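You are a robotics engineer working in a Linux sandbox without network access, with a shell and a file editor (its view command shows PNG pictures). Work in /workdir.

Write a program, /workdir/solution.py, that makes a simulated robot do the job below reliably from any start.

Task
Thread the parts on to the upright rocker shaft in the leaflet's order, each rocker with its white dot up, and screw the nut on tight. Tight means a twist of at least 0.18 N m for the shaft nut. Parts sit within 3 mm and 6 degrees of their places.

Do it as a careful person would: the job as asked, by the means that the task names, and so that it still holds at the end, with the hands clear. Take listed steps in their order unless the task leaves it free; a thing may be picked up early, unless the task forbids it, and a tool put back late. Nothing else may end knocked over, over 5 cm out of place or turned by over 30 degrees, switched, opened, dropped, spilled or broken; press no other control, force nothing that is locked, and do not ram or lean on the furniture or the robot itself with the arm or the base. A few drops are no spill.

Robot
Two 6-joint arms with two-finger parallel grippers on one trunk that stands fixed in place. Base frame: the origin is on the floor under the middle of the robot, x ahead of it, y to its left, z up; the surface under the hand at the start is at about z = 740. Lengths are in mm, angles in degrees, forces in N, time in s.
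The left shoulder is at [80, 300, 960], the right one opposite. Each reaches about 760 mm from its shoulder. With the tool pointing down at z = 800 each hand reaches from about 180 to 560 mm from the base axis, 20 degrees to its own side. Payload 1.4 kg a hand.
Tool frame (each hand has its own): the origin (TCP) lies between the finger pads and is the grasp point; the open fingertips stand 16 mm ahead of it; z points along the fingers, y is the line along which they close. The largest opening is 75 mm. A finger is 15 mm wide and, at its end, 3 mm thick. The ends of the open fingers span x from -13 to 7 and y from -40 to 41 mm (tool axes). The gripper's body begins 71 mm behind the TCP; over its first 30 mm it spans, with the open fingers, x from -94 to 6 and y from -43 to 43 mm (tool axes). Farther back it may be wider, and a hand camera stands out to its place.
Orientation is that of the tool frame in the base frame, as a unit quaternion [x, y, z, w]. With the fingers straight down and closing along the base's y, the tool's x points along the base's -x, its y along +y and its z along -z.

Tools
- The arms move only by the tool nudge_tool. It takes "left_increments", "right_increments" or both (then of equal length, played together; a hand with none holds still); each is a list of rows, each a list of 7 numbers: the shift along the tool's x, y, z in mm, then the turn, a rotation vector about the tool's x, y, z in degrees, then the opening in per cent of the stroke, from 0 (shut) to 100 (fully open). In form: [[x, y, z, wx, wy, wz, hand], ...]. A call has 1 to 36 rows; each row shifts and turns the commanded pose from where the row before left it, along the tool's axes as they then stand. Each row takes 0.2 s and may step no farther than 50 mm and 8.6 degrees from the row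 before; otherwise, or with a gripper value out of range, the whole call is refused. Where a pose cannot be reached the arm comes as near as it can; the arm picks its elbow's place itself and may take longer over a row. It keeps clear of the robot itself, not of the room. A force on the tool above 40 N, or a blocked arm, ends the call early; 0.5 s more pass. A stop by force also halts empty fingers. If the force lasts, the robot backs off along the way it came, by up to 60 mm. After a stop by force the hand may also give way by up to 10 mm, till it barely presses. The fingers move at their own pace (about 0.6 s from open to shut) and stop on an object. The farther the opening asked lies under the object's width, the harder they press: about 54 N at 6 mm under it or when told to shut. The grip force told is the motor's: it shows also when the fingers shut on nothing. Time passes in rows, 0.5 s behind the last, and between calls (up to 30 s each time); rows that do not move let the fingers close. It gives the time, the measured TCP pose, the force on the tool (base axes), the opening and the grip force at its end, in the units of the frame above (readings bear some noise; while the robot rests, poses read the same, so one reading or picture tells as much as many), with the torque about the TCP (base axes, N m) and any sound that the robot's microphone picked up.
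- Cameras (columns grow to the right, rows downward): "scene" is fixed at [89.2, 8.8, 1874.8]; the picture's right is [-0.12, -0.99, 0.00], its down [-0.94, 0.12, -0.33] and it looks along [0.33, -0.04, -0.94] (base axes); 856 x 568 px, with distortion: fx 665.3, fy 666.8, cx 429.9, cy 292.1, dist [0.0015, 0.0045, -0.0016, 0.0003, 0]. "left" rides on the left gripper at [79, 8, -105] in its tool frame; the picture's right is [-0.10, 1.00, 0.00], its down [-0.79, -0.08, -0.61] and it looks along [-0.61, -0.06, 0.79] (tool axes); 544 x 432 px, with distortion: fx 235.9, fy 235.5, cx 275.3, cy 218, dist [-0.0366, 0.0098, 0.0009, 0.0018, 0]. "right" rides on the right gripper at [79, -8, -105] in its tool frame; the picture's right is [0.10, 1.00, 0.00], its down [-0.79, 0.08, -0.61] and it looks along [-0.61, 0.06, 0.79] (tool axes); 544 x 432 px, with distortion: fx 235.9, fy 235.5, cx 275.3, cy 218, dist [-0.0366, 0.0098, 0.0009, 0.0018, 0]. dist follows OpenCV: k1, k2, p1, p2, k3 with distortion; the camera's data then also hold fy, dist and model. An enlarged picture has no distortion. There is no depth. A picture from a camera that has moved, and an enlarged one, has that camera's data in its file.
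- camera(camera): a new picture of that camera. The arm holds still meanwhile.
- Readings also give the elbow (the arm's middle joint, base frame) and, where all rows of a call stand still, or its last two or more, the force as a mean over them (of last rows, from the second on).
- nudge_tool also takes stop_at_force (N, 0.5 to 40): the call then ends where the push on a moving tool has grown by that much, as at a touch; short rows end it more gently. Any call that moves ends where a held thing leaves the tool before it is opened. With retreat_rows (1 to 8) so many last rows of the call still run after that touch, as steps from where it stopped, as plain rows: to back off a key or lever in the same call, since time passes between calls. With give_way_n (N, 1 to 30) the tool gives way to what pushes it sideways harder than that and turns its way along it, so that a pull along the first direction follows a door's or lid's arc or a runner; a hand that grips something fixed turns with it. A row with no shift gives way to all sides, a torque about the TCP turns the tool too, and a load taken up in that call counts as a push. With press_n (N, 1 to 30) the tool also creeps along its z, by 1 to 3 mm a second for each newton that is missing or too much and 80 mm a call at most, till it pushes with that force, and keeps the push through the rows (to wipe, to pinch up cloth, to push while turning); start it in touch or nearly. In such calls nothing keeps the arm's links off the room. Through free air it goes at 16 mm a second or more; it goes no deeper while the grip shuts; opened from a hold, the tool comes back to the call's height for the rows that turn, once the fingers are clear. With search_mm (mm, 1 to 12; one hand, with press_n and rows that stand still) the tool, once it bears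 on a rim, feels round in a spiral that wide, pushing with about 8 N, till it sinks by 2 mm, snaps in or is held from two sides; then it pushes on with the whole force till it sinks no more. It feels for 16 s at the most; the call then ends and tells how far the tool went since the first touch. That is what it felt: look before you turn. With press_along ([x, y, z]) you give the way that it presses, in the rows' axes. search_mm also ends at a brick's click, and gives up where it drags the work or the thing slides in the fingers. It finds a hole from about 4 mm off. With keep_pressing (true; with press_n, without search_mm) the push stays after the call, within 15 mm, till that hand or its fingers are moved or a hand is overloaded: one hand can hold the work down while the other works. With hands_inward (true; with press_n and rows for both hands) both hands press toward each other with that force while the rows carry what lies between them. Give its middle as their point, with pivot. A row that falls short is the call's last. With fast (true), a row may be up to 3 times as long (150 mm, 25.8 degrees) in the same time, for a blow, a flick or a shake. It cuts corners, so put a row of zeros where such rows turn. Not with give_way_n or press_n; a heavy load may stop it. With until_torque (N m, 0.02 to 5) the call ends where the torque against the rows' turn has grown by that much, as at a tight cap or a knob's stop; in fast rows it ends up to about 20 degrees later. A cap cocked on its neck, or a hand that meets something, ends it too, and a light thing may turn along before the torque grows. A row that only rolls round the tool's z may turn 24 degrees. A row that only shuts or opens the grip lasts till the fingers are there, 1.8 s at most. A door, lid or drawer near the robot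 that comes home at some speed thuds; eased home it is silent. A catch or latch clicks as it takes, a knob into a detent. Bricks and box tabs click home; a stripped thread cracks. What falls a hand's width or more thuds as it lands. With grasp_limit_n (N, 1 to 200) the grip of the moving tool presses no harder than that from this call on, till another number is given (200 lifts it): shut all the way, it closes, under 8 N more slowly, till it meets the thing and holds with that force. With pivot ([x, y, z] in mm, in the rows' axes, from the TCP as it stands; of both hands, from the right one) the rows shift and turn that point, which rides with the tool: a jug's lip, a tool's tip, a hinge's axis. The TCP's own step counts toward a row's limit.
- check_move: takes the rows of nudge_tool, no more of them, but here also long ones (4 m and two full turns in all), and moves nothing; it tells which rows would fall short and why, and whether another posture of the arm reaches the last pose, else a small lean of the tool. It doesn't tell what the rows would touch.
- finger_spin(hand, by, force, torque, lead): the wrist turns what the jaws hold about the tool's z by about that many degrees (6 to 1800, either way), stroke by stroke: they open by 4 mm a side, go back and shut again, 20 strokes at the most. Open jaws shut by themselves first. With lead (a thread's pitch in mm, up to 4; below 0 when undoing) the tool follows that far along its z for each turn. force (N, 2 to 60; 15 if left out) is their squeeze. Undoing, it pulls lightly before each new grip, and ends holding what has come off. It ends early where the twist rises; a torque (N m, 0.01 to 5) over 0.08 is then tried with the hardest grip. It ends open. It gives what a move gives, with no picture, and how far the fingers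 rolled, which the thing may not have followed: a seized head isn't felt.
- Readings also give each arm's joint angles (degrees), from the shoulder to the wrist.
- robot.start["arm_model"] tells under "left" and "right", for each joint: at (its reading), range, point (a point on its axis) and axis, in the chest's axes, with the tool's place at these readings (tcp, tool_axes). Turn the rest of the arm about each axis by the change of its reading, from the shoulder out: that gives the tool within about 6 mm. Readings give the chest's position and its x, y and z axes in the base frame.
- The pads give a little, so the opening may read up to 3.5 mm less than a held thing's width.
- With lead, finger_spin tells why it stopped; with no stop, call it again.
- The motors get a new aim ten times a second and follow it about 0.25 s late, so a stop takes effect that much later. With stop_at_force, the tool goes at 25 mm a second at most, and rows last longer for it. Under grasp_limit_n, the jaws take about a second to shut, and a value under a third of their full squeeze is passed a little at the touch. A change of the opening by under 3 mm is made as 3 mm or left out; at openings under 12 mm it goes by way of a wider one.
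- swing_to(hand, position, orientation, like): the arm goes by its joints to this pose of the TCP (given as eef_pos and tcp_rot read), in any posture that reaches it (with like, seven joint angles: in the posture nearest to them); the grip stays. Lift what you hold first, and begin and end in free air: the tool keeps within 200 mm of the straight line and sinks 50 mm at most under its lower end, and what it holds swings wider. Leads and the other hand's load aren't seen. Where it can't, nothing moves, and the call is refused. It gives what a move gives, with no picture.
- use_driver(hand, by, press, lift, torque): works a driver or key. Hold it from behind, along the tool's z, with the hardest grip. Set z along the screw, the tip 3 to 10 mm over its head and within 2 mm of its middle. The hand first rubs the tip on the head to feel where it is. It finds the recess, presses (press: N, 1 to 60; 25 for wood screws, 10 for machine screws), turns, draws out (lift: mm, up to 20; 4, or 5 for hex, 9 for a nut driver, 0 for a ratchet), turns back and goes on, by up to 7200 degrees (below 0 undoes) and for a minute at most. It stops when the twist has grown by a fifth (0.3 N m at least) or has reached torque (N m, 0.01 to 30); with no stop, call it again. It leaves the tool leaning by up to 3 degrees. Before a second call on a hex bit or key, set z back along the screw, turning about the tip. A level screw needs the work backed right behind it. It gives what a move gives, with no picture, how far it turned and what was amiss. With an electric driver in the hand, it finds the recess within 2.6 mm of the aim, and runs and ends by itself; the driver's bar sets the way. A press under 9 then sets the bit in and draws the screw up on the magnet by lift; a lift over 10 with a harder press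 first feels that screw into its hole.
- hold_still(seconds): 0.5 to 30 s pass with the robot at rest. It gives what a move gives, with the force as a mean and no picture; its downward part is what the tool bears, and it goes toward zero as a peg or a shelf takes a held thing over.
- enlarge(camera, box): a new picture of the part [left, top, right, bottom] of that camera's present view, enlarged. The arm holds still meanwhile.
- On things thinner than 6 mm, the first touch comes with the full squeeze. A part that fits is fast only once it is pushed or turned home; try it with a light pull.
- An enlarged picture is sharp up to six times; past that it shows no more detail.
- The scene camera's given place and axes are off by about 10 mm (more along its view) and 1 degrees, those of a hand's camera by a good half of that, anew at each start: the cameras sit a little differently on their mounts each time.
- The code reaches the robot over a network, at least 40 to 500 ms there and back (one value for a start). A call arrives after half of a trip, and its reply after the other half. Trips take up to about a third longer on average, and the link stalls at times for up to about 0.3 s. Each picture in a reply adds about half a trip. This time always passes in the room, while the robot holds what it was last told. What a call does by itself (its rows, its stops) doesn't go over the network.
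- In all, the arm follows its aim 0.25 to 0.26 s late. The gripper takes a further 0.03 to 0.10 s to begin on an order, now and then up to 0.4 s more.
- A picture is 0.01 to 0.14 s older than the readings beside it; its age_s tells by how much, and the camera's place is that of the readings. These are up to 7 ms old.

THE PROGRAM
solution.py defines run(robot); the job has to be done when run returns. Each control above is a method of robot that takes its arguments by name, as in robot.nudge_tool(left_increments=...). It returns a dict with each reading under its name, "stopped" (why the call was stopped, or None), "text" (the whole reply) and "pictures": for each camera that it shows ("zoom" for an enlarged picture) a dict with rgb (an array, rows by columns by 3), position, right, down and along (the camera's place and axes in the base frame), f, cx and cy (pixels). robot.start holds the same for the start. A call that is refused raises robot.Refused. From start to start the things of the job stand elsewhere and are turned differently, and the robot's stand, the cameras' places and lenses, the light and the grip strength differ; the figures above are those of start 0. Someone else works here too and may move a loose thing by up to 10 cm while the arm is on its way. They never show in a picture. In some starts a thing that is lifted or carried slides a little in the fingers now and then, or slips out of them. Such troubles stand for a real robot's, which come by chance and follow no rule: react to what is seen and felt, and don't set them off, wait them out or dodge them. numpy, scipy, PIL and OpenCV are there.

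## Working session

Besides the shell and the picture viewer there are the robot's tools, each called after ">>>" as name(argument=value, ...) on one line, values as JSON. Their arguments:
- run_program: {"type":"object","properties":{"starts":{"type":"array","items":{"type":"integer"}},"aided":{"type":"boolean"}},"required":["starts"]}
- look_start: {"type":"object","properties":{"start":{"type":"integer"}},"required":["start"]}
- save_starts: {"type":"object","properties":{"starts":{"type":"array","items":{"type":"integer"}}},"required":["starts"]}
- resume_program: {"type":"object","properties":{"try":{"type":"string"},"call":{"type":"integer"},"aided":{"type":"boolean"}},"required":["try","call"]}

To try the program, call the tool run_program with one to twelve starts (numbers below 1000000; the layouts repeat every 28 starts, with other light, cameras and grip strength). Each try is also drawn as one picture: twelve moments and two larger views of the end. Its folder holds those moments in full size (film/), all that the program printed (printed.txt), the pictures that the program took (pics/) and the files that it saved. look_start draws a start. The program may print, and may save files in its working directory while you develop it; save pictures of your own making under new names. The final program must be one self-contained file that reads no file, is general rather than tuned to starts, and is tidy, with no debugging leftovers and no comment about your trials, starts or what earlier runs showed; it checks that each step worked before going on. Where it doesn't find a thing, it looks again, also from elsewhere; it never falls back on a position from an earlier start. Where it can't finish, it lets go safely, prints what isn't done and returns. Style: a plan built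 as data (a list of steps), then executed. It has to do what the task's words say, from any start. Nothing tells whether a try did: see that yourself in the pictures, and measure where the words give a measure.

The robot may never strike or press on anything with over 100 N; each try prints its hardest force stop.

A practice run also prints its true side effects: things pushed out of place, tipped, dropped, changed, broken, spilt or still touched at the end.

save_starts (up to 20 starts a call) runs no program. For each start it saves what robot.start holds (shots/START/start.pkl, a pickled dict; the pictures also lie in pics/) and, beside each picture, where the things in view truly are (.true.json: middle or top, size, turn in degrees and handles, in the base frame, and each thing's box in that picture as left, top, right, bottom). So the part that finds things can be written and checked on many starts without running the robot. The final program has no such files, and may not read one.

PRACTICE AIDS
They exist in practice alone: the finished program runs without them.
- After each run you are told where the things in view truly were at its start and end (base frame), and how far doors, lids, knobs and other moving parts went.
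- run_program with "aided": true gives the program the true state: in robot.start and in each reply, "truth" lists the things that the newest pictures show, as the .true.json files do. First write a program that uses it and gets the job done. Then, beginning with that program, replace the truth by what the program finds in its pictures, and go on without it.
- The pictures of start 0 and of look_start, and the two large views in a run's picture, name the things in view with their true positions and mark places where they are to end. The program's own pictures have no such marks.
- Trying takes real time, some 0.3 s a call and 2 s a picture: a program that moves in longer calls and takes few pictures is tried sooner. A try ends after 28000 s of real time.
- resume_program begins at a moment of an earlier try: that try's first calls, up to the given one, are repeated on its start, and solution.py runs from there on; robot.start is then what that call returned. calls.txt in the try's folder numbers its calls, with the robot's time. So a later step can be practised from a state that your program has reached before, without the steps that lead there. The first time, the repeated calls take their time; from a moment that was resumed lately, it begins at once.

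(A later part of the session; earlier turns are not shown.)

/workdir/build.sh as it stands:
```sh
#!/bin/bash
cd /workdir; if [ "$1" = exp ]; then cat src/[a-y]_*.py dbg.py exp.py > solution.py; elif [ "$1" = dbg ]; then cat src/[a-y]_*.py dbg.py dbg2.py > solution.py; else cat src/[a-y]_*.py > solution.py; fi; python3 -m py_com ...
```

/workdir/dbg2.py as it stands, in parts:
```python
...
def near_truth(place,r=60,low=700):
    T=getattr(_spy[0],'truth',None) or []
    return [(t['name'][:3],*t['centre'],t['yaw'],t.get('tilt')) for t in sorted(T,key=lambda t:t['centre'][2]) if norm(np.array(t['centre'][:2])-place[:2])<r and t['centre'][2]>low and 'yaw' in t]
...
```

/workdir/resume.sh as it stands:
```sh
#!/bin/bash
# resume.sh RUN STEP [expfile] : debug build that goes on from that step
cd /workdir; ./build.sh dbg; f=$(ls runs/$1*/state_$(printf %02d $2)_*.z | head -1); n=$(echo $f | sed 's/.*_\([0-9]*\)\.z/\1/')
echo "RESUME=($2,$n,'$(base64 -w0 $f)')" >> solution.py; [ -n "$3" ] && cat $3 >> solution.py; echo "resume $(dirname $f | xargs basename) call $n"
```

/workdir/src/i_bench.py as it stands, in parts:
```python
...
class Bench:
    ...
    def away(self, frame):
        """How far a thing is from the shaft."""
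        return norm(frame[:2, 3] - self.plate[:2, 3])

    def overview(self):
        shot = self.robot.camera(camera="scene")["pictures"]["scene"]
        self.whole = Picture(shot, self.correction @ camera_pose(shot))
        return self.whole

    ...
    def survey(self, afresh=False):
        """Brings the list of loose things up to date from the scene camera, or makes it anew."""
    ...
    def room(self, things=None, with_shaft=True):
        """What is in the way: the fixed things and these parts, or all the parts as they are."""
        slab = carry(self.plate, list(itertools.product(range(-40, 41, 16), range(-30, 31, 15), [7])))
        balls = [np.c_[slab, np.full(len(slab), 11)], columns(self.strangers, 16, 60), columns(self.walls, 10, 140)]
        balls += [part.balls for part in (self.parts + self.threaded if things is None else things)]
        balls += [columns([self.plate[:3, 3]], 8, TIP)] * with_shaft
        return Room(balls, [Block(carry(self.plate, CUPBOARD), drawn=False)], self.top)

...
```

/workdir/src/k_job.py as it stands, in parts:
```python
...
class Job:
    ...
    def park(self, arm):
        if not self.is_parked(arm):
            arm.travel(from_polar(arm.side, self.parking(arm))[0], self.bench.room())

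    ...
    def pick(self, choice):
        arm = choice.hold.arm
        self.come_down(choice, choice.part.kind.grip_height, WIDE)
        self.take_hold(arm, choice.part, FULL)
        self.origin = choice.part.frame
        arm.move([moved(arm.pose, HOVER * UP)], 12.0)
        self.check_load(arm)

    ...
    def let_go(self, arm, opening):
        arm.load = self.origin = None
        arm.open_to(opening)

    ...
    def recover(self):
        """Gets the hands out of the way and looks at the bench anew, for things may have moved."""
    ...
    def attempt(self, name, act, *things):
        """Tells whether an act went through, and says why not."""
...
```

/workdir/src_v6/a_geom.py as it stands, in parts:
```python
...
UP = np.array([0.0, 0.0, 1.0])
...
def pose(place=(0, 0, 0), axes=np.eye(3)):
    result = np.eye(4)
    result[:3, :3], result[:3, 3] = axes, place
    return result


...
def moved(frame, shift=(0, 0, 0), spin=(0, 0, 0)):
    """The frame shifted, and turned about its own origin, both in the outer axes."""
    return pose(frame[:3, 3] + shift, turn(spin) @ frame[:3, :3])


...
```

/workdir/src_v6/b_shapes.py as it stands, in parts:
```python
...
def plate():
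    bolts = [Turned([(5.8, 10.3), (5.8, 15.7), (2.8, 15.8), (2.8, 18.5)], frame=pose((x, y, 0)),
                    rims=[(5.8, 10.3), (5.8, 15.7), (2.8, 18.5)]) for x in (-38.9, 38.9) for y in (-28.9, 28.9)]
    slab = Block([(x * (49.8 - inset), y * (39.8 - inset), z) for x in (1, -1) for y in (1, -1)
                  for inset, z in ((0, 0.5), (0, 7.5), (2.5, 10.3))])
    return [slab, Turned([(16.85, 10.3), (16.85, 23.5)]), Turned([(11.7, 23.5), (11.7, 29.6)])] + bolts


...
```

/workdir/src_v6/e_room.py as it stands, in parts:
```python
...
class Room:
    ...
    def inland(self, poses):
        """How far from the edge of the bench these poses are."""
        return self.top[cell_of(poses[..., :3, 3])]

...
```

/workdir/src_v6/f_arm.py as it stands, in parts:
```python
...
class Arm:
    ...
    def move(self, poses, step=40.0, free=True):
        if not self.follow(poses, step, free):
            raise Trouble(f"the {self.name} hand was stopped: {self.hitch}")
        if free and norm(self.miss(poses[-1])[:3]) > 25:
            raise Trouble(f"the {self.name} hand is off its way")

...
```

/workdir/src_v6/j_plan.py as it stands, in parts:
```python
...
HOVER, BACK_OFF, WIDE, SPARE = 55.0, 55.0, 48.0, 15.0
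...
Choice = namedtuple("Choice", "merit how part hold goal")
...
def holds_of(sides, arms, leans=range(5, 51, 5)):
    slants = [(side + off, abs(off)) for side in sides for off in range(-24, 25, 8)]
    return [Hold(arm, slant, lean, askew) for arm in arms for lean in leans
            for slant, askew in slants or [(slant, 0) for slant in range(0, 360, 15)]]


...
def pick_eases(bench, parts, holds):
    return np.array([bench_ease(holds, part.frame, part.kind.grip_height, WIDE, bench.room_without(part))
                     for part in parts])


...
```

View /workdir/runs/045_start205/film.png

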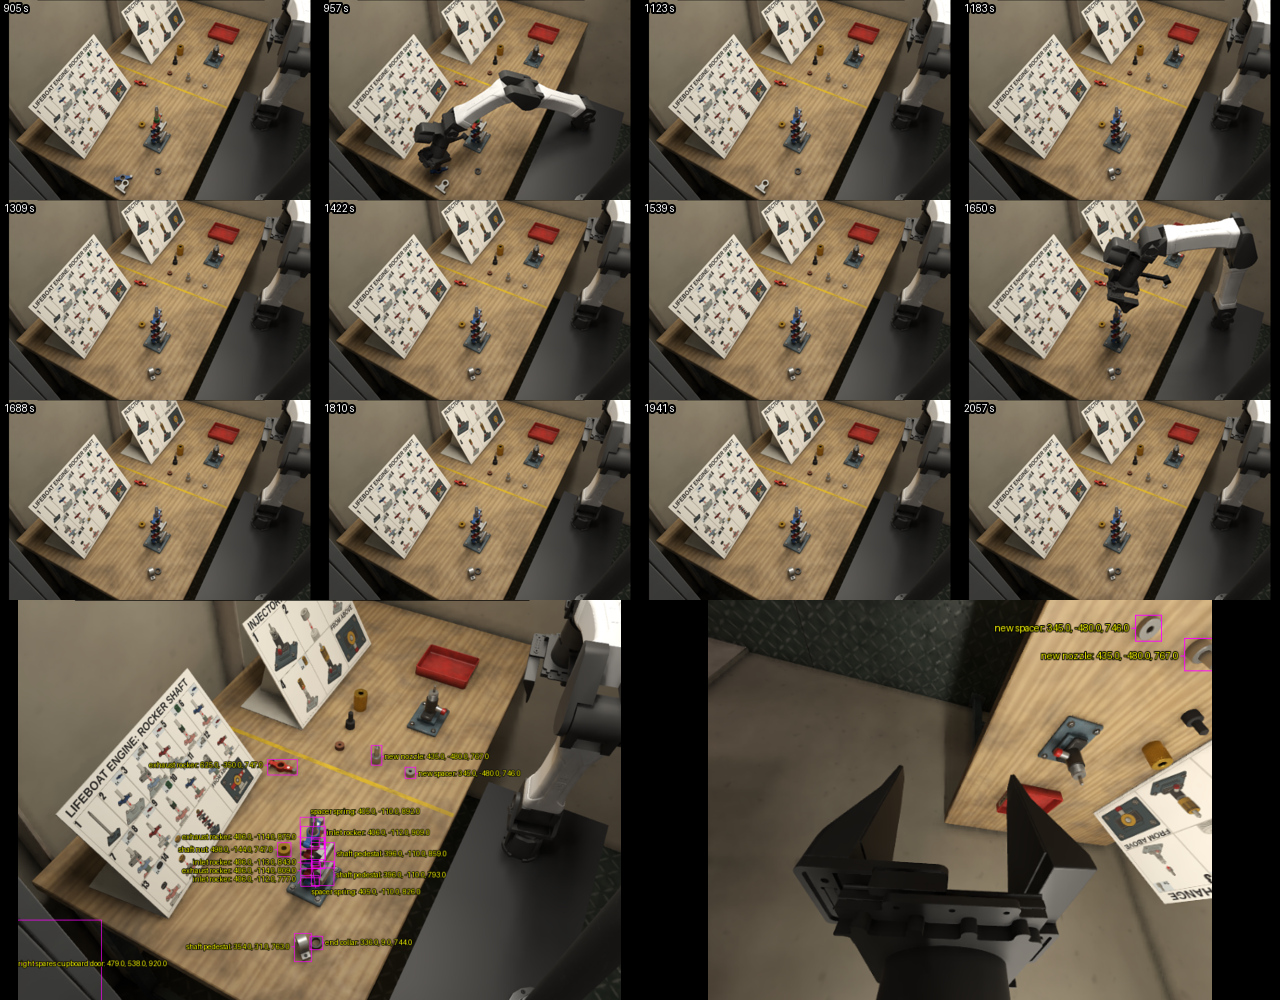

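```bash
cd /workdir && cat src/a_geom.py src/b_shapes.py src/c_fit.py src/d_reach.py
```

```text
import copy
import functools
import itertools
from collections import namedtuple

import cv2
import numpy as np
from scipy import ndimage
from scipy.spatial import ConvexHull, cKDTree
from scipy.spatial.transform import Rotation

UP = np.array([0.0, 0.0, 1.0])


# ---------------------------------------------------------------- poses

def turn(vector):
    """Rotation matrix of a rotation vector in degrees."""
    return cv2.Rodrigues(np.radians(np.asarray(vector, float)))[0]


def turn_vector(matrix):
    return Rotation.from_matrix(matrix[:3, :3]).as_rotvec(degrees=True)


def pose(place=(0, 0, 0), axes=np.eye(3)):
    result = np.eye(4)
    result[:3, :3], result[:3, 3] = axes, place
    return result


def level(place, yaw=0.0):
    return pose(place, turn([0, 0, yaw]))


def inverse(frame):
    return pose(-frame[:3, :3].T @ frame[:3, 3], frame[:3, :3].T)


def carry(frame, points):
    return np.asarray(points, float) @ frame[:3, :3].T + frame[:3, 3]


def moved(frame, shift=(0, 0, 0), spin=(0, 0, 0)):
    """The frame shifted, and turned about its own origin, both in the outer axes."""
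    return pose(frame[:3, 3] + shift, turn(spin) @ frame[:3, :3])


def swung(frame, centre, spin):
    """The frame turned about a centre."""
    return pose(centre, turn(spin)) @ pose(-centre) @ frame


def difference(frame, origin):
    """The shift and turn that take the origin to the frame."""
    return np.r_[frame[:3, 3] - origin[:3, 3], turn_vector(frame @ inverse(origin))]


def spread(*deviations):
    return np.diag(np.maximum(deviations, 1e-2) ** 2)


def turned_spread(yaw, *deviations):
    """A spread along level axes that are turned by this yaw."""
    axes = np.kron(np.eye(2), turn(UP * yaw))
    return axes @ spread(*deviations) @ axes.T


def yaw_of(frame):
    return np.degrees(np.arctan2(frame[1, 0], frame[0, 0]))


def tilt_of(frame):
    return np.degrees(np.arccos(np.clip(frame[2, 2], -1, 1)))


def wrap(angle):
    return (angle + 180.0) % 360.0 - 180.0


def unit(vectors):
    return vectors / (np.linalg.norm(vectors, axis=-1, keepdims=True) + 1e-12)


def norm(vectors):
    return np.linalg.norm(vectors, axis=-1)


# ---------------------------------------------------------------- shapes

def line_points(a, b, pitch):
    count = max(1, int(round(norm(b - a) / pitch)))
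    share = (np.arange(count)[:, None] + 0.5) / count
    return a + share * (b - a), np.tile(unit(b - a), (count, 1))


def ring_points(radius, height, pitch):
    angle = np.linspace(0, 2 * np.pi, max(10, int(2 * np.pi * radius / pitch)), endpoint=False)
    c, s = np.cos(angle), np.sin(angle)
    return np.c_[radius * c, radius * s, np.full_like(c, height)], np.c_[-s, c, 0 * c]


class Turned:
    """A solid of revolution about its z; outer and inner are lists of (radius, height)."""

    def __init__(self, outer, inner=None, frame=np.eye(4), rims=None):
        self.outer = np.array(outer, float)
        self.inner = None if inner is None else np.array(inner, float)
        self.frame = frame
        self.rims = list(outer) + list(inner or []) if rims is None else rims

    def edges(self, eye, pitch):
        found = [ring_points(r, h, pitch) for r, h in self.rims]
        away, bearing = np.hypot(eye[0], eye[1]), np.arctan2(eye[1], eye[0])
        for (r0, h0), (r1, h1) in zip(self.outer, self.outer[1:]):
            cosine = (r0 + (r1 - r0) / (h1 - h0) * (eye[2] - h0)) / (away + 1e-9)
            if abs(cosine) < 1 and h1 - h0 > 1.5:
                for angle in bearing + np.arccos(cosine) * np.array([1, -1]):
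                    c, s = np.cos(angle), np.sin(angle)
                    found.append(line_points(np.array([r0 * c, r0 * s, h0]), np.array([r1 * c, r1 * s, h1]), pitch))
        return found

    def holds(self, points):
        radius, height = np.hypot(points[..., 0], points[..., 1]), points[..., 2]
        inside = (height > self.outer[0, 1] + 0.05) & (height < self.outer[-1, 1] - 0.05)
        inside &= radius < np.interp(height, self.outer[:, 1], self.outer[:, 0]) - 0.1
        if self.inner is not None:
            inside &= radius > np.interp(height, self.inner[:, 1], self.inner[:, 0]) + 0.1
        return inside


class Block:
    """The convex hull of some corners."""

    def __init__(self, corners, frame=np.eye(4), drawn=True):
        self.corners, self.frame = np.array(corners, float), frame
        hull = ConvexHull(self.corners)
        self.planes = np.unique(hull.equations.round(5), axis=0)
        self.creases = [self.corners[np.delete(hull.simplices[i], k)]
                        for i, others in enumerate(hull.neighbors) for k, j in enumerate(others)
                        if drawn and i < j and hull.equations[i, :3] @ hull.equations[j, :3] < 0.95]

    def edges(self, eye, pitch):
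        return [line_points(a, b, pitch) for a, b in self.creases if norm(b - a) > 2.5]

    def holds(self, points):
        return (points @ self.planes[:, :3].T + self.planes[:, 3]).max(-1) < -0.05


class Spot:
    """A painted circle in its xy plane."""

    def __init__(self, radius, frame):
        self.radius, self.frame = radius, frame

    def edges(self, eye, pitch):
        return [ring_points(self.radius, 0.0, pitch)]

    def holds(self, points):
        return np.zeros(points.shape[:-1], bool)


def prism(outline, low, high, **options):
    return Block([(x, y, z) for x, y in outline for z in (low, high)], **options)


def bevelled(half, bevel, frame):
    """A box with all its edges bevelled."""
    return Block([sign * (np.array(half) - bevel * (1 - np.eye(3)[axis]))
                  for sign in np.array(list(itertools.product((1, -1), repeat=3))) for axis in range(3)], frame)


def bush(radius, height, bevel, lead, rims=None):
    return Turned([(radius - bevel, 0), (radius, bevel), (radius, height - bevel), (radius - bevel, height)],
                  [(7.4 + lead, 0), (7.4, lead), (7.4, height - lead), (7.4 + lead, height)], rims=rims)


def rocker(nose):
    across = pose((-27, 0, 7), turn([-90, 0, 0]))
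    return [bush(12.5, 14, 0.5, 1.0, [(12.5, 0.5), (12.5, 13.5), (7.4, 13), (7.4, 1), (8.5, 14), (9.7, 14)]),
            prism([(8, 7.7), (nose + 2.2, 5), (nose + 2.2, -2.1), (8, -7.8)], 2, 12),
            prism([(-8, 8), (-27, 3.6), (-27, -3.6), (-8, -8)], 2, 12),
            Turned([(5.3, 0.55), (5.3, 13.45)], frame=pose((nose, -0.5, 0))),
            Spot(3.6, pose((12 + nose * 0.22, 0.4, 12.05))),
            Turned([(6.1, -5.4), (6.1, 5.4)], frame=across),
            Turned([(4.9, 5.4), (4.9, 10)], frame=across, rims=[(4.9, 10)]),
            Turned([(2.8, -12.4), (2.8, 13.3)], frame=across)]


def pedestal():
    holes = [Spot(3.35, pose((x, y, 9), turn([90, 0, 0]))) for x in (-18, 18) for y in (-23.9, -32.1)]
    return [bush(13.6, 18, 0.6, 1.0, [(13.6, 0.6), (13, 18), (13.6, 17.4), (7.4, 1), (7.4, 17), (8.4, 18)]),
            prism([(9, -10), (12, -24), (-12, -24), (-9, -10)], 0, 18),
            bevelled((24, 4, 9), 1.0, pose((0, -28, 9)))] + holes


def spring():
    return [Turned([(10.65, 0.4), (10.65, 19.5)], [(7.5, 0.4), (7.5, 19.5)])]


def collar():
    return [Turned([(12.9, 0.2), (12.9, 7.8)], [(7.5, 0.2), (7.5, 7.8)])]


def nut():
    return [Turned([(10.25, 0), (10.25, 4), (14.3, 4.05), (14.3, 12.7), (13.6, 14)], [(5.4, 0), (5.4, 13.5)],
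                   rims=[(10.25, 0), (14.3, 4.05), (13.6, 14), (5.4, 13.5), (5.4, 0)])]


SEAT, SHOULDER, THREAD_START, TIP = 30.0, 213.7, 224.5, 230.7


def plate():
    bolts = [Turned([(5.8, 10.3), (5.8, 15.7), (2.8, 15.8), (2.8, 18.5)], frame=pose((x, y, 0)),
                    rims=[(5.8, 10.3), (5.8, 15.7), (2.8, 18.5)]) for x in (-38.9, 38.9) for y in (-28.9, 28.9)]
    slab = Block([(x * (49.8 - inset), y * (39.8 - inset), z) for x in (1, -1) for y in (1, -1)
                  for inset, z in ((0, 0.5), (0, 7.5), (2.5, 10.3))])
    return [slab, Turned([(16.85, 10.3), (16.85, 23.5)]), Turned([(11.7, 23.5), (11.7, 29.6)])] + bolts


def shaft(start=SEAT):
    return [Turned([(6.92, start), (6.92, SHOULDER), (4.7, SHOULDER + 2.4), (4.7, TIP - 2.5), (3.7, TIP)],
                   rims=[(6.92, SHOULDER), (3.7, TIP)])]


def placed(shape, frame):
    """The solids of a shape as (solid, frame) pairs."""
    return [(solid, frame @ solid.frame) for solid in shape]


def outline(solids, eye, pitch, screens=()):
    """Points and tangents on those edges of the solids that can be seen from the eye."""
    points, tangents = [], []
    for solid, frame in solids:
        for p, t in solid.edges(carry(inverse(frame), eye), pitch):
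            points.append(carry(frame, p))
            tangents.append(t @ frame[:3, :3].T)
    points, tangents = np.vstack(points), np.vstack(tangents)
    steps = np.r_[0.4, 0.8, 1.4, 2.2, 3.2, np.arange(4.5, 30, 2), np.arange(32, 90, 5)]
    for solid, frame in list(solids) + list(screens):
        back = inverse(frame)
        start = carry(back, points)
        way = unit(carry(back, eye) - start)
        seen = ~solid.holds(start[:, None] + steps[:, None] * way[:, None]).any(1)
        points, tangents = points[seen], tangents[seen]
    return points, tangents


# ---------------------------------------------------------------- fitting shapes to pictures

Fit = namedtuple("Fit", "frame quality doubt")     # quality: the share of the outline that lies on edges


class Picture:
    """A picture without distortion, and the pose of its camera."""

    def __init__(self, shot, frame=None):
        self.rgb = np.ascontiguousarray(shot["rgb"])
        self.f, self.middle = shot["f"], np.array([shot["cx"], shot["cy"]], float)
        if shot.get("dist") is not None:
            given = np.array([[self.f, 0, shot["cx"]], [0, shot.get("fy", self.f), shot["cy"]], [0, 0, 1]])
            square = given.copy()
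            square[1, 1] = self.f
            maps = cv2.initUndistortRectifyMap(given, np.array(shot["dist"], float), None, square,
                                               self.rgb.shape[1::-1], cv2.CV_32FC1)
            self.rgb = cv2.remap(self.rgb, *maps, cv2.INTER_CUBIC, borderMode=cv2.BORDER_REPLICATE)
        self.frame = camera_pose(shot) if frame is None else frame
        self.size = np.array(self.rgb.shape[1::-1])
        self.hidden = np.zeros(self.rgb.shape[:2], np.uint8)
        self._slopes = {}

    def project(self, points):
        local = carry(inverse(self.frame), points)
        return self.f * local[..., :2] / np.maximum(local[..., 2:], 1.0) + self.middle

    def shows(self, pixels, border=2):
        cells = np.clip(pixels, 0, self.size - 1).astype(int)
        inside = ((pixels >= border) & (pixels <= self.size - 1 - border)).all(-1)
        return inside & (self.hidden[cells[..., 1], cells[..., 0]] == 0)

    def hide(self, corners):
        """Leaves out what lies behind the convex hull of these corners."""
        pixels = np.clip(self.project(corners), -20000, 20000).astype(np.int32)
        cv2.fillConvexPoly(self.hidden, cv2.convexHull(pixels), 1)

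    def scale(self, point):
        """Pixels to the millimetre at a point."""
        return self.f / max(carry(inverse(self.frame), point)[2], 20.0)

    def normals(self, points, tangents):
        pixels = self.project(points)
        along = unit(self.project(points + 0.1 * tangents) - pixels)
        return pixels, np.c_[-along[:, 1], along[:, 0]]

    def slopes(self, blur, shrink=1):
        """The colour structure tensor (xx, xy, yy), relative to the local brightness."""
        if (blur, shrink) not in self._slopes:
            image = cv2.GaussianBlur(self.rgb.astype(np.float32), (0, 0), blur * shrink)[::shrink, ::shrink]
            light = cv2.GaussianBlur(image.mean(2), (0, 0), 6)[..., None] + 15
            gx, gy = (cv2.Scharr(image, -1, dx, 1 - dx) / (32 * light) for dx in (1, 0))
            self._slopes[blur, shrink] = np.dstack([(gx * gx).sum(2), (gx * gy).sum(2), (gy * gy).sum(2)])
        return self._slopes[blur, shrink]

    def grain(self, blur, shrink=1):
        """Edge directions as doubled angles, of length one where an edge is distinct."""
        xx, xy, yy = self.slopes(blur, shrink).transpose(2, 0, 1)
        floor = 3 * np.median(xx + yy) + 0.012 ** 2
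        return np.dstack([xx - yy, 2 * xy]) / (xx + yy + floor)[..., None]


def camera_pose(shot):
    axes = np.array([shot["right"], shot["down"], shot["along"]], float).T
    return pose(shot["position"], Rotation.from_matrix(axes).as_matrix())


def sample(image, pixels):
    flat = pixels.reshape(-1, 1, 2).astype(np.float32)
    parts = [cv2.remap(image, flat[i:i + 30000], None, cv2.INTER_LINEAR) for i in range(0, len(flat), 30000)]
    return np.concatenate(parts).reshape(pixels.shape[:-1] + image.shape[2:])


def doubled(normals):
    return np.c_[normals[:, 0] ** 2 - normals[:, 1] ** 2, 2 * normals[:, 0] * normals[:, 1]].astype(np.float32)


def search(picture, solids, guesses, reach, screens=(), detail=2.0, pitch=1.5, keep=1):
    """Slides each guessed pose up to reach mm across the picture; gives the best (score, pose) pairs."""
    eye = picture.frame[:3, 3]
    scale = picture.scale(guesses[0][:3, 3])
    shrink = max(1, int(round(scale / detail)))
    span = int(np.ceil(reach * scale / shrink))
    field = picture.grain(0.8, shrink) * (picture.hidden[::shrink, ::shrink, None] == 0)
    field = np.pad(field, ((2 * span + 1,) * 2,) * 2 + ((0, 0),))
    limit = np.array(field.shape[1::-1]) - 2 * span - 1
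    results, known = [], {}
    for guess in guesses:
        key = tuple((carry(inverse(guess), eye) / norm(eye - guess[:3, 3]) * 6).round())
        if key not in known:
            known[key] = outline(solids, carry(inverse(guess), eye), pitch,
                                 [(s, inverse(guess) @ f) for s, f in screens])
        points, tangents = known[key]
        pixels, normals = picture.normals(carry(guess, points), tangents @ guess[:3, :3].T)
        corners = np.round(pixels / shrink).astype(int) + span + 1
        usable = ((corners >= 0) & (corners <= limit)).all(1)
        total = np.zeros((2 * span + 1,) * 2, np.float32)
        for (u, v), weight in zip(corners[usable], doubled(normals)[usable]):
            total += field[v:v + 2 * span + 1, u:u + 2 * span + 1] @ weight
        v, u = np.unravel_index(total.argmax(), total.shape)
        shift = np.array([u - span, v - span, 0]) * shrink / picture.scale(guess[:3, 3])
        count = max(picture.shows(pixels).sum(), 0.5 * len(points), 1)
        results.append((total.max() / count, moved(guess, picture.frame[:3, :3] @ shift)))
    return sorted(results, key=lambda result: -result[0])[:keep]


def nearest_edges(picture, pixels, normals, reach):
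    """For each pixel the offset along its normal to the likeliest edge, and how distinct that is."""
    offsets = np.arange(-reach - 0.5, reach + 0.6, 0.5)
    tensor = sample(picture.slopes(0.8), pixels[:, None] + offsets[:, None] * normals[:, None])
    nx, ny = normals[:, :1], normals[:, 1:]
    across = np.maximum(tensor[..., 0] * nx * nx + 2 * tensor[..., 1] * nx * ny + tensor[..., 2] * ny * ny, 0)
    whole = tensor[..., 0] + tensor[..., 2]
    strength = np.sqrt(across)
    distinct = np.clip(2 * across - whole, 0, None) / (whole + 0.03 ** 2)
    peak = (strength[:, 1:-1] >= strength[:, :-2]) & (strength[:, 1:-1] > strength[:, 2:])
    merit = peak * distinct[:, 1:-1] * strength[:, 1:-1] ** 0.3 * np.exp(-(offsets[1:-1] / reach) ** 2 * 1.5)
    best, rows = merit.argmax(1) + 1, np.arange(len(pixels))
    window = np.clip(best[:, None] + np.arange(-2, 3), 0, len(offsets) - 1)
    mass = np.clip(strength[rows[:, None], window] - 0.6 * strength[rows, best, None], 0, None) + 1e-9
    return (mass * offsets[window]).sum(1) / mass.sum(1), distinct[rows, best] * (merit.max(1) > 0)


def least_doubt(picture, frame):
    """What one picture leaves open however sharp it is; that is most along the line of sight."""
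    sight = 0.008 * np.r_[frame[:3, 3] - picture.frame[:3, 3], 0, 0, 0]
    return spread(0.25, 0.25, 0.25, 0.3, 0.3, 0.3) + np.outer(sight, sight)


def refine(pictures, solids, start, doubt, screens=(), prior=None, pitch=1.0, reaches=(5, 4, 3, 2.5, 2, 2, 2)):
    """Draws a pose on to the edges in the pictures; doubt is the prior's covariance (3 shifts, 3 turns)."""
    frame, prior = start, start if prior is None else prior
    stiffness = np.linalg.inv(doubt)
    for number, reach in enumerate(reaches):
        if number in (0, 3):
            seen = [outline(solids, carry(inverse(frame), p.frame[:3, 3]), pitch,
                            [(s, inverse(frame) @ f) for s, f in screens]) for p in pictures]
        matrix = stiffness.copy()
        pull = stiffness @ difference(prior, frame)
        hits = count = 0
        for picture, (points, tangents) in zip(pictures, seen):
            points = carry(frame, points)
            pixels, normals = picture.normals(points, tangents @ frame[:3, :3].T)
            inside = picture.shows(pixels, reach + 1)
            if not inside.any():
                continue
            points, pixels, normals = points[inside], pixels[inside], normals[inside]
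            offset, distinct = nearest_edges(picture, pixels, normals, reach)
            local = carry(inverse(picture.frame), points)
            rate = np.c_[normals, -(normals * local[:, :2]).sum(1) / local[:, 2]] * picture.f / local[:, 2:]
            rate = rate @ picture.frame[:3, :3].T
            rate = np.c_[rate, np.radians(np.cross(points - frame[:3, 3], rate))]
            weight = distinct / (1 + (offset / (0.4 * reach)) ** 2) / 2.0 ** 2
            known = (rate.T * weight) @ rate
            soften = np.linalg.inv(np.eye(6) + known @ least_doubt(picture, frame))
            matrix += soften @ known
            pull += soften @ (rate.T * weight) @ offset
            hits += (np.minimum(2 * distinct, 1) * (np.abs(offset) < 1.3)).sum()
            count += len(offset)
        step = np.linalg.solve(matrix, pull)
        frame = moved(frame, step[:3], step[3:])
    return Fit(frame, hits / max(count, 30), np.linalg.inv(matrix))


def surprise(frame, expected, doubt):
    change = difference(frame, expected)
    return change @ np.linalg.solve(doubt, change)


def locate(picture, solids, prior, doubt, screens=(), tries=24, pitch=1.0):
    """The best fit of a thing that is expected near the prior pose."""
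    draws = np.random.default_rng(0).multivariate_normal(np.zeros(6), doubt, tries)
    draws[0] = 0
    view = unit(prior[:3, 3] - picture.frame[:3, 3])
    guesses = [moved(prior, view * (draw[:3] @ view), draw[3:]) for draw in draws]
    reach = 2 + 3 * np.sqrt(np.linalg.eigvalsh(doubt[:3, :3]).max())
    starts = [frame for _, frame in search(picture, solids, guesses, reach, screens, pitch=1.5 * pitch, keep=3)]
    return max((refine([picture], solids, start, doubt, screens, prior, pitch) for start in [prior, *starts]),
               key=lambda fit: fit.quality - 0.008 * min(surprise(fit.frame, prior, doubt), 12))


# ---------------------------------------------------------------- reach

SIDES = {"left": 1, "right": -1}
UPPER_ARM, FOREARM, WRIST_DROP = 264.0, 252.3, 74.0
WRIST = np.array([-43.9, 0.0, -166.2])
PAD = np.array([1.2, 0.0, 12.0])
JOINT_LOW = np.array([-140, -80, 32, -82, 12, -112])
JOINT_HIGH = np.array([140, 110, 165, 82, 168, 112])


def foot_of(side):
    """Where an arm's first axis meets the height of the shoulders."""
    return np.array([60.0, 300.0 * side, 960.0])


def hand_pose(place, heading, lean):
    """Poses of a hand whose fingers point down and, by the lean, out along the heading."""
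    place = np.asarray(place, float)
    heading, lean, _ = np.broadcast_arrays(np.radians(heading), np.radians(lean), place[..., 0])
    ahead = np.stack([np.cos(heading), np.sin(heading), 0 * heading], -1)
    c, s = np.cos(lean)[..., None], np.sin(lean)[..., None]
    result = np.tile(np.eye(4), heading.shape + (1, 1))
    result[..., :3, 0], result[..., :3, 1] = -c * ahead - s * UP, np.cross(UP, ahead)
    result[..., :3, 2], result[..., :3, 3] = s * ahead - c * UP, place
    return result


def grip_pose(point, heading, lean):
    """Poses of a hand that has a point between the ends of its fingers."""
    poses = hand_pose(point, heading, lean)
    poses[..., :3, 3] -= poses[..., :3, :3] @ PAD
    return poses


def posture(side, poses):
    """For tool poses: the six joint angles, and a point on and the direction of each joint's axis."""
    x, z = poses[..., :3, 0], poses[..., :3, 2]
    foot = foot_of(side) + 0 * z
    wrist = poses[..., :3, 3] + poses[..., :3, :3] @ WRIST
    out = unit((wrist - foot) * [1, 1, 0])
    across = np.cross(UP, out)
    tilt_axis = unit(np.cross(z, across))
    knuckle, shoulder = wrist + WRIST_DROP * np.cross(tilt_axis, across), foot + 20 * out

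    def dot(a, b):
        return (a * b).sum(-1)

    def slope(vector):
        return np.arctan2(vector[..., 2], dot(vector, out))

    span = norm(knuckle - shoulder)
    upper, lower = (np.arccos(np.clip((a * a + span ** 2 - b * b) / (2 * a * span), -1, 1))
                    for a, b in ((UPPER_ARM, FOREARM), (FOREARM, UPPER_ARM)))
    rise, fall = slope(knuckle - shoulder) + upper, slope(knuckle - shoulder) - lower
    elbow = shoulder + UPPER_ARM * (np.cos(rise)[..., None] * out + np.sin(rise)[..., None] * UP)
    angles = np.degrees(np.stack([-side * np.arctan2(out[..., 1], out[..., 0]), -rise, rise - fall,
                                  fall - slope(tilt_axis), side * np.arcsin(dot(z, across)),
                                  side * np.arctan2(dot(x, np.cross(z, tilt_axis)), -dot(x, tilt_axis))], -1))
    return (angles + [0, 90, 13.75, 76.2, 90, 0], np.stack([foot, shoulder, elbow, knuckle, wrist, wrist], -2),
            np.stack([UP + 0 * z, across, across, across, tilt_axis, z], -2))


def freedom(angles):
    """Degrees left to the nearest end of a joint's working range."""
    return np.minimum(angles - JOINT_LOW, JOINT_HIGH - angles).min(-1)
```

```bash
cd /workdir && cat > exp_drop.py <<'E'

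def experiment(job):
    b=job.bench; rng=np.random.default_rng(int(abs(b.plate[0,3]*100)))
    for n in range(26):
        b.survey(afresh=True)
        P=[p for p in b.parts if p.kind.sides and b.away(p.frame)>100 and b.room().inland(p.frame)>90]
        if not P: break
        p=P[rng.integers(len(P))]
        holds=holds_of(p.kind.sides,job.arms,range(15,46,10)); e=pick_eases(b,[p],holds)[0]
        if e.max()<3: continue
        c=Choice(1,'take',p,holds[e.argmax()],None); arm=c.hold.arm
        def act():
            job.pick(c); h=rng.uniform(0,110); at=arm.pose[:3,3]
            arm.move([moved(arm.pose,h*UP)],20.0)
            job.let_go(arm,WIDE); job.park(arm); b.overview()
            log('## DROP',p.kind.name,round(h+55),at[:2].round(),[t for t in near_truth(at,110) if t[0] in('inl','exh','sha')],'call',_spy[0].n)
        if not job.attempt('drop',act): job.recover()
E
ls runs | tail -22; ./resume.sh 037_start199 4 exp_drop.py
```

```text
036_start108
036_start109
036_start110
036_start111
037_start197
037_start199
037_start200
037_start201
037_start202
037_start203
037_start205
037_start207
037_start209
037_start211
038_start207
039_start197
040_start197
041_start205
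042_start205
043_start205
044_start205
045_start205
resume 037_start199 call 43
```

>>> resume_program(try="037_start199", call=43, aided=true)

```text
start 199: the program ran to its end; ended at 1811 s after 757 calls; force stops 0; side effects: rs post2 was dropped, not set down; rs post1 was dropped, not set down; rs inlet2 was dropped, not set down; picture: runs/046_start199/film.png
truly, at the start (base frame, mm): inlet rocker middle [277.0, 207.0, 747.0], turned -75.0 degrees; shaft pedestal middle [655.0, 350.0, 749.0], turned 11.0 degrees; exhaust rocker middle [296.0, -23.0, 747.0], turned -17.0 degrees; spacer spring middle [561.0, 93.0, 750.0], turned 175.0 degrees; inlet rocker middle [338.0, 370.0, 747.0], turned 25.0 degrees; shaft pedestal middle [409.0, -103.0, 749.0], turned 55.0 degrees; exhaust rocker middle [265.0, -105.0, 747.0], turned -51.0 degrees; spacer spring middle [507.0, 22.0, 750.0], turned 141.0 degrees; inlet rocker middle [573.0, 285.0, 747.0], turned 93.0 degrees; shaft pedestal middle [389.0, 284.0, 749.0], turned 100.0 degrees; exhaust rocker middle [337.0, 47.0, 747.0], turned 157.0 degrees; end collar middle [589.0, 381.0, 744.0], turned 14.0 degrees; shaft nut middle [488.0, -212.0, 747.0], turned -112.0 degrees; new nozzle middle [435.0, -230.0, 767.0], turned 90.0 degrees; new spacer middle [345.0, -230.0, 746.0], turned 90.0 degrees; sooty nozzle middle [545.0, -310.0, 767.0], turned 90.0 degrees
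truly, at the end (base frame, mm): inlet rocker middle [277.0, 207.0, 747.0], turned -75.0 degrees; shaft pedestal middle [655.0, 350.0, 749.0], turned 11.0 degrees; exhaust rocker middle [284.0, -18.0, 747.0], turned -5.0 degrees; spacer spring middle [561.0, 93.0, 750.0], turned 175.0 degrees; inlet rocker middle [338.0, 370.0, 747.0], turned 25.0 degrees; shaft pedestal middle [377.0, -44.0, 763.0], turned 98.0 degrees; exhaust rocker middle [265.0, -105.0, 747.0], turned -51.0 degrees; spacer spring middle [507.0, 22.0, 750.0], turned 141.0 degrees; inlet rocker middle [679.0, 232.0, 747.0], turned 91.0 degrees; shaft pedestal middle [344.0, 280.0, 749.0], turned 110.0 degrees; exhaust rocker middle [343.0, 70.0, 747.0], turned 147.0 degrees; end collar middle [589.0, 381.0, 744.0], turned 14.0 degrees; shaft nut middle [488.0, -212.0, 747.0], turned -112.0 degrees; scrap tray middle [405.0, -650.0, 755.0], turned -90.0 degrees
truly, parts that move: right spares cupboard door turns from 0 (shut) to 105 (open) degrees: 0 at the start, 0 to 0 on the way, 0 at the end
[800] cpu 768
```

```bash
cd /workdir && grep -E "DROP|PRINT" runs/046*/log.txt | cut -c1-260
```

```text
## DROP red exhaust rocker 138 [333.  47.] [('exh', 296.0, -23.0, 747.0, -17.0, 0), ('exh', 343.0, 70.0, 747.0, 147.0, 0)] call 73
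## DROP pedestal 158 [375. 282.] [('inl', 338.0, 370.0, 747.0, 25.0, 0), ('sha', 376.0, 284.0, 749.0, 101.0, 0)] call 102
## DROP blue inlet rocker 134 [571. 285.] [('inl', 584.0, 260.0, 747.0, 70.0, 180), ('sha', 655.0, 350.0, 749.0, 11.0, 0)] call 131
## DROP blue inlet rocker 121 [582. 254.] [('inl', 646.0, 225.0, 747.0, 122.0, 0)] call 162
## DROP pedestal 113 [362. 281.] [('inl', 338.0, 370.0, 747.0, 25.0, 0), ('sha', 370.0, 284.0, 749.0, 100.0, 0)] call 191
## DROP red exhaust rocker 107 [293. -22.] [('exh', 296.0, -24.0, 747.0, -18.0, 0), ('exh', 265.0, -105.0, 747.0, -51.0, 0), ('exh', 343.0, 70.0, 747.0, 147.0, 0)] call 220
## DROP blue inlet rocker 120 [637. 225.] [('inl', 648.0, 235.0, 747.0, 128.0, 0)] call 250
## DROP blue inlet rocker 122 [640. 234.] [('inl', 679.0, 232.0, 747.0, 91.0, 0)] call 278
## DROP pedestal 71 [395. -95.] [('sha', 409.0, -99.0, 749.0, 55.0, 0)] call 307
## DROP pedestal 153 [393. -91.] [('sha', 395.0, -89.0, 749.0, 56.0, 0)] call 337
## DROP pedestal 105 [384. -80.] [('exh', 296.0, -24.0, 747.0, -18.0, 0), ('sha', 394.0, -79.0, 749.0, 57.0, 0)] call 367
## DROP pedestal 84 [382. -71.] [('exh', 296.0, -24.0, 747.0, -18.0, 0), ('sha', 392.0, -75.0, 749.0, 58.0, 0)] call 398
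## DROP pedestal 108 [379. -67.] [('exh', 296.0, -24.0, 747.0, -18.0, 0), ('sha', 353.0, -49.0, 749.0, 53.0, 0)] call 427
## DROP pedestal 121 [343. -40.] [('exh', 295.0, -24.0, 747.0, -17.0, 0), ('exh', 265.0, -105.0, 747.0, -51.0, 0), ('sha', 352.0, -46.0, 749.0, 52.0, 0)] call 457
## DROP pedestal 135 [354. 281.] [('inl', 277.0, 207.0, 747.0, -75.0, 0), ('inl', 338.0, 370.0, 747.0, 25.0, 0), ('sha', 366.0, 288.0, 749.0, 99.0, 0)] call 485
## DROP pedestal 57 [352. 287.] [('inl', 277.0, 207.0, 747.0, -75.0, 0), ('inl', 338.0, 370.0, 747.0, 25.0, 0), ('sha', 366.0, 291.0, 749.0, 97.0, 0)] call 514
## DROP pedestal 89 [339. -38.] [('exh', 291.0, -22.0, 747.0, -13.0, 0), ('exh', 265.0, -105.0, 747.0, -51.0, 0), ('exh', 343.0, 70.0, 747.0, 147.0, 0), ('sha', 349.0, -40.0, 749.0, 55.0, 0)] call 542
## DROP pedestal 62 [336. -34.] [('exh', 286.0, -20.0, 747.0, -8.0, 0), ('exh', 265.0, -105.0, 747.0, -51.0, 0), ('exh', 343.0, 70.0, 747.0, 147.0, 0), ('sha', 345.0, -38.0, 749.0, 56.0, 0)] call 573
## DROP pedestal 87 [351. 288.] [('inl', 277.0, 207.0, 747.0, -75.0, 0), ('inl', 338.0, 370.0, 747.0, 25.0, 0), ('sha', 363.0, 289.0, 749.0, 102.0, 0)] call 602
## DROP pedestal 141 [333. -29.] [('exh', 284.0, -18.0, 747.0, -5.0, 0), ('exh', 265.0, -105.0, 747.0, -51.0, 0), ('exh', 343.0, 70.0, 747.0, 147.0, 0), ('sha', 377.0, -44.0, 763.0, 98.0, 90)] call 631
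## DROP pedestal 119 [348. 284.] [('inl', 277.0, 207.0, 747.0, -75.0, 0), ('inl', 338.0, 370.0, 747.0, 25.0, 0), ('sha', 360.0, 288.0, 749.0, 100.0, 0)] call 659
## DROP pedestal 122 [346. 283.] [('inl', 277.0, 207.0, 747.0, -75.0, 0), ('inl', 338.0, 370.0, 747.0, 25.0, 0), ('sha', 361.0, 283.0, 749.0, 101.0, 0)] call 687
## DROP pedestal 65 [345. 279.] [('inl', 277.0, 207.0, 747.0, -75.0, 0), ('inl', 338.0, 370.0, 747.0, 25.0, 0), ('sha', 356.0, 280.0, 749.0, 105.0, 0)] call 716
## DROP pedestal 61 [341. 276.] [('inl', 277.0, 207.0, 747.0, -75.0, 0), ('inl', 338.0, 370.0, 747.0, 25.0, 0), ('sha', 354.0, 280.0, 749.0, 106.0, 0)] call 744
## DROP pedestal 127 [337. 276.] [('inl', 277.0, 207.0, 747.0, -75.0, 0), ('inl', 338.0, 370.0, 747.0, 25.0, 0), ('sha', 344.0, 280.0, 749.0, 107.0, 0)] call 773
## DROP pedestal 100 [330. 276.] [('inl', 277.0, 207.0, 747.0, -75.0, 0), ('inl', 338.0, 370.0, 747.0, 25.0, 0), ('sha', 344.0, 280.0, 749.0, 110.0, 0)] call 800
## PRINT cpu 768
```

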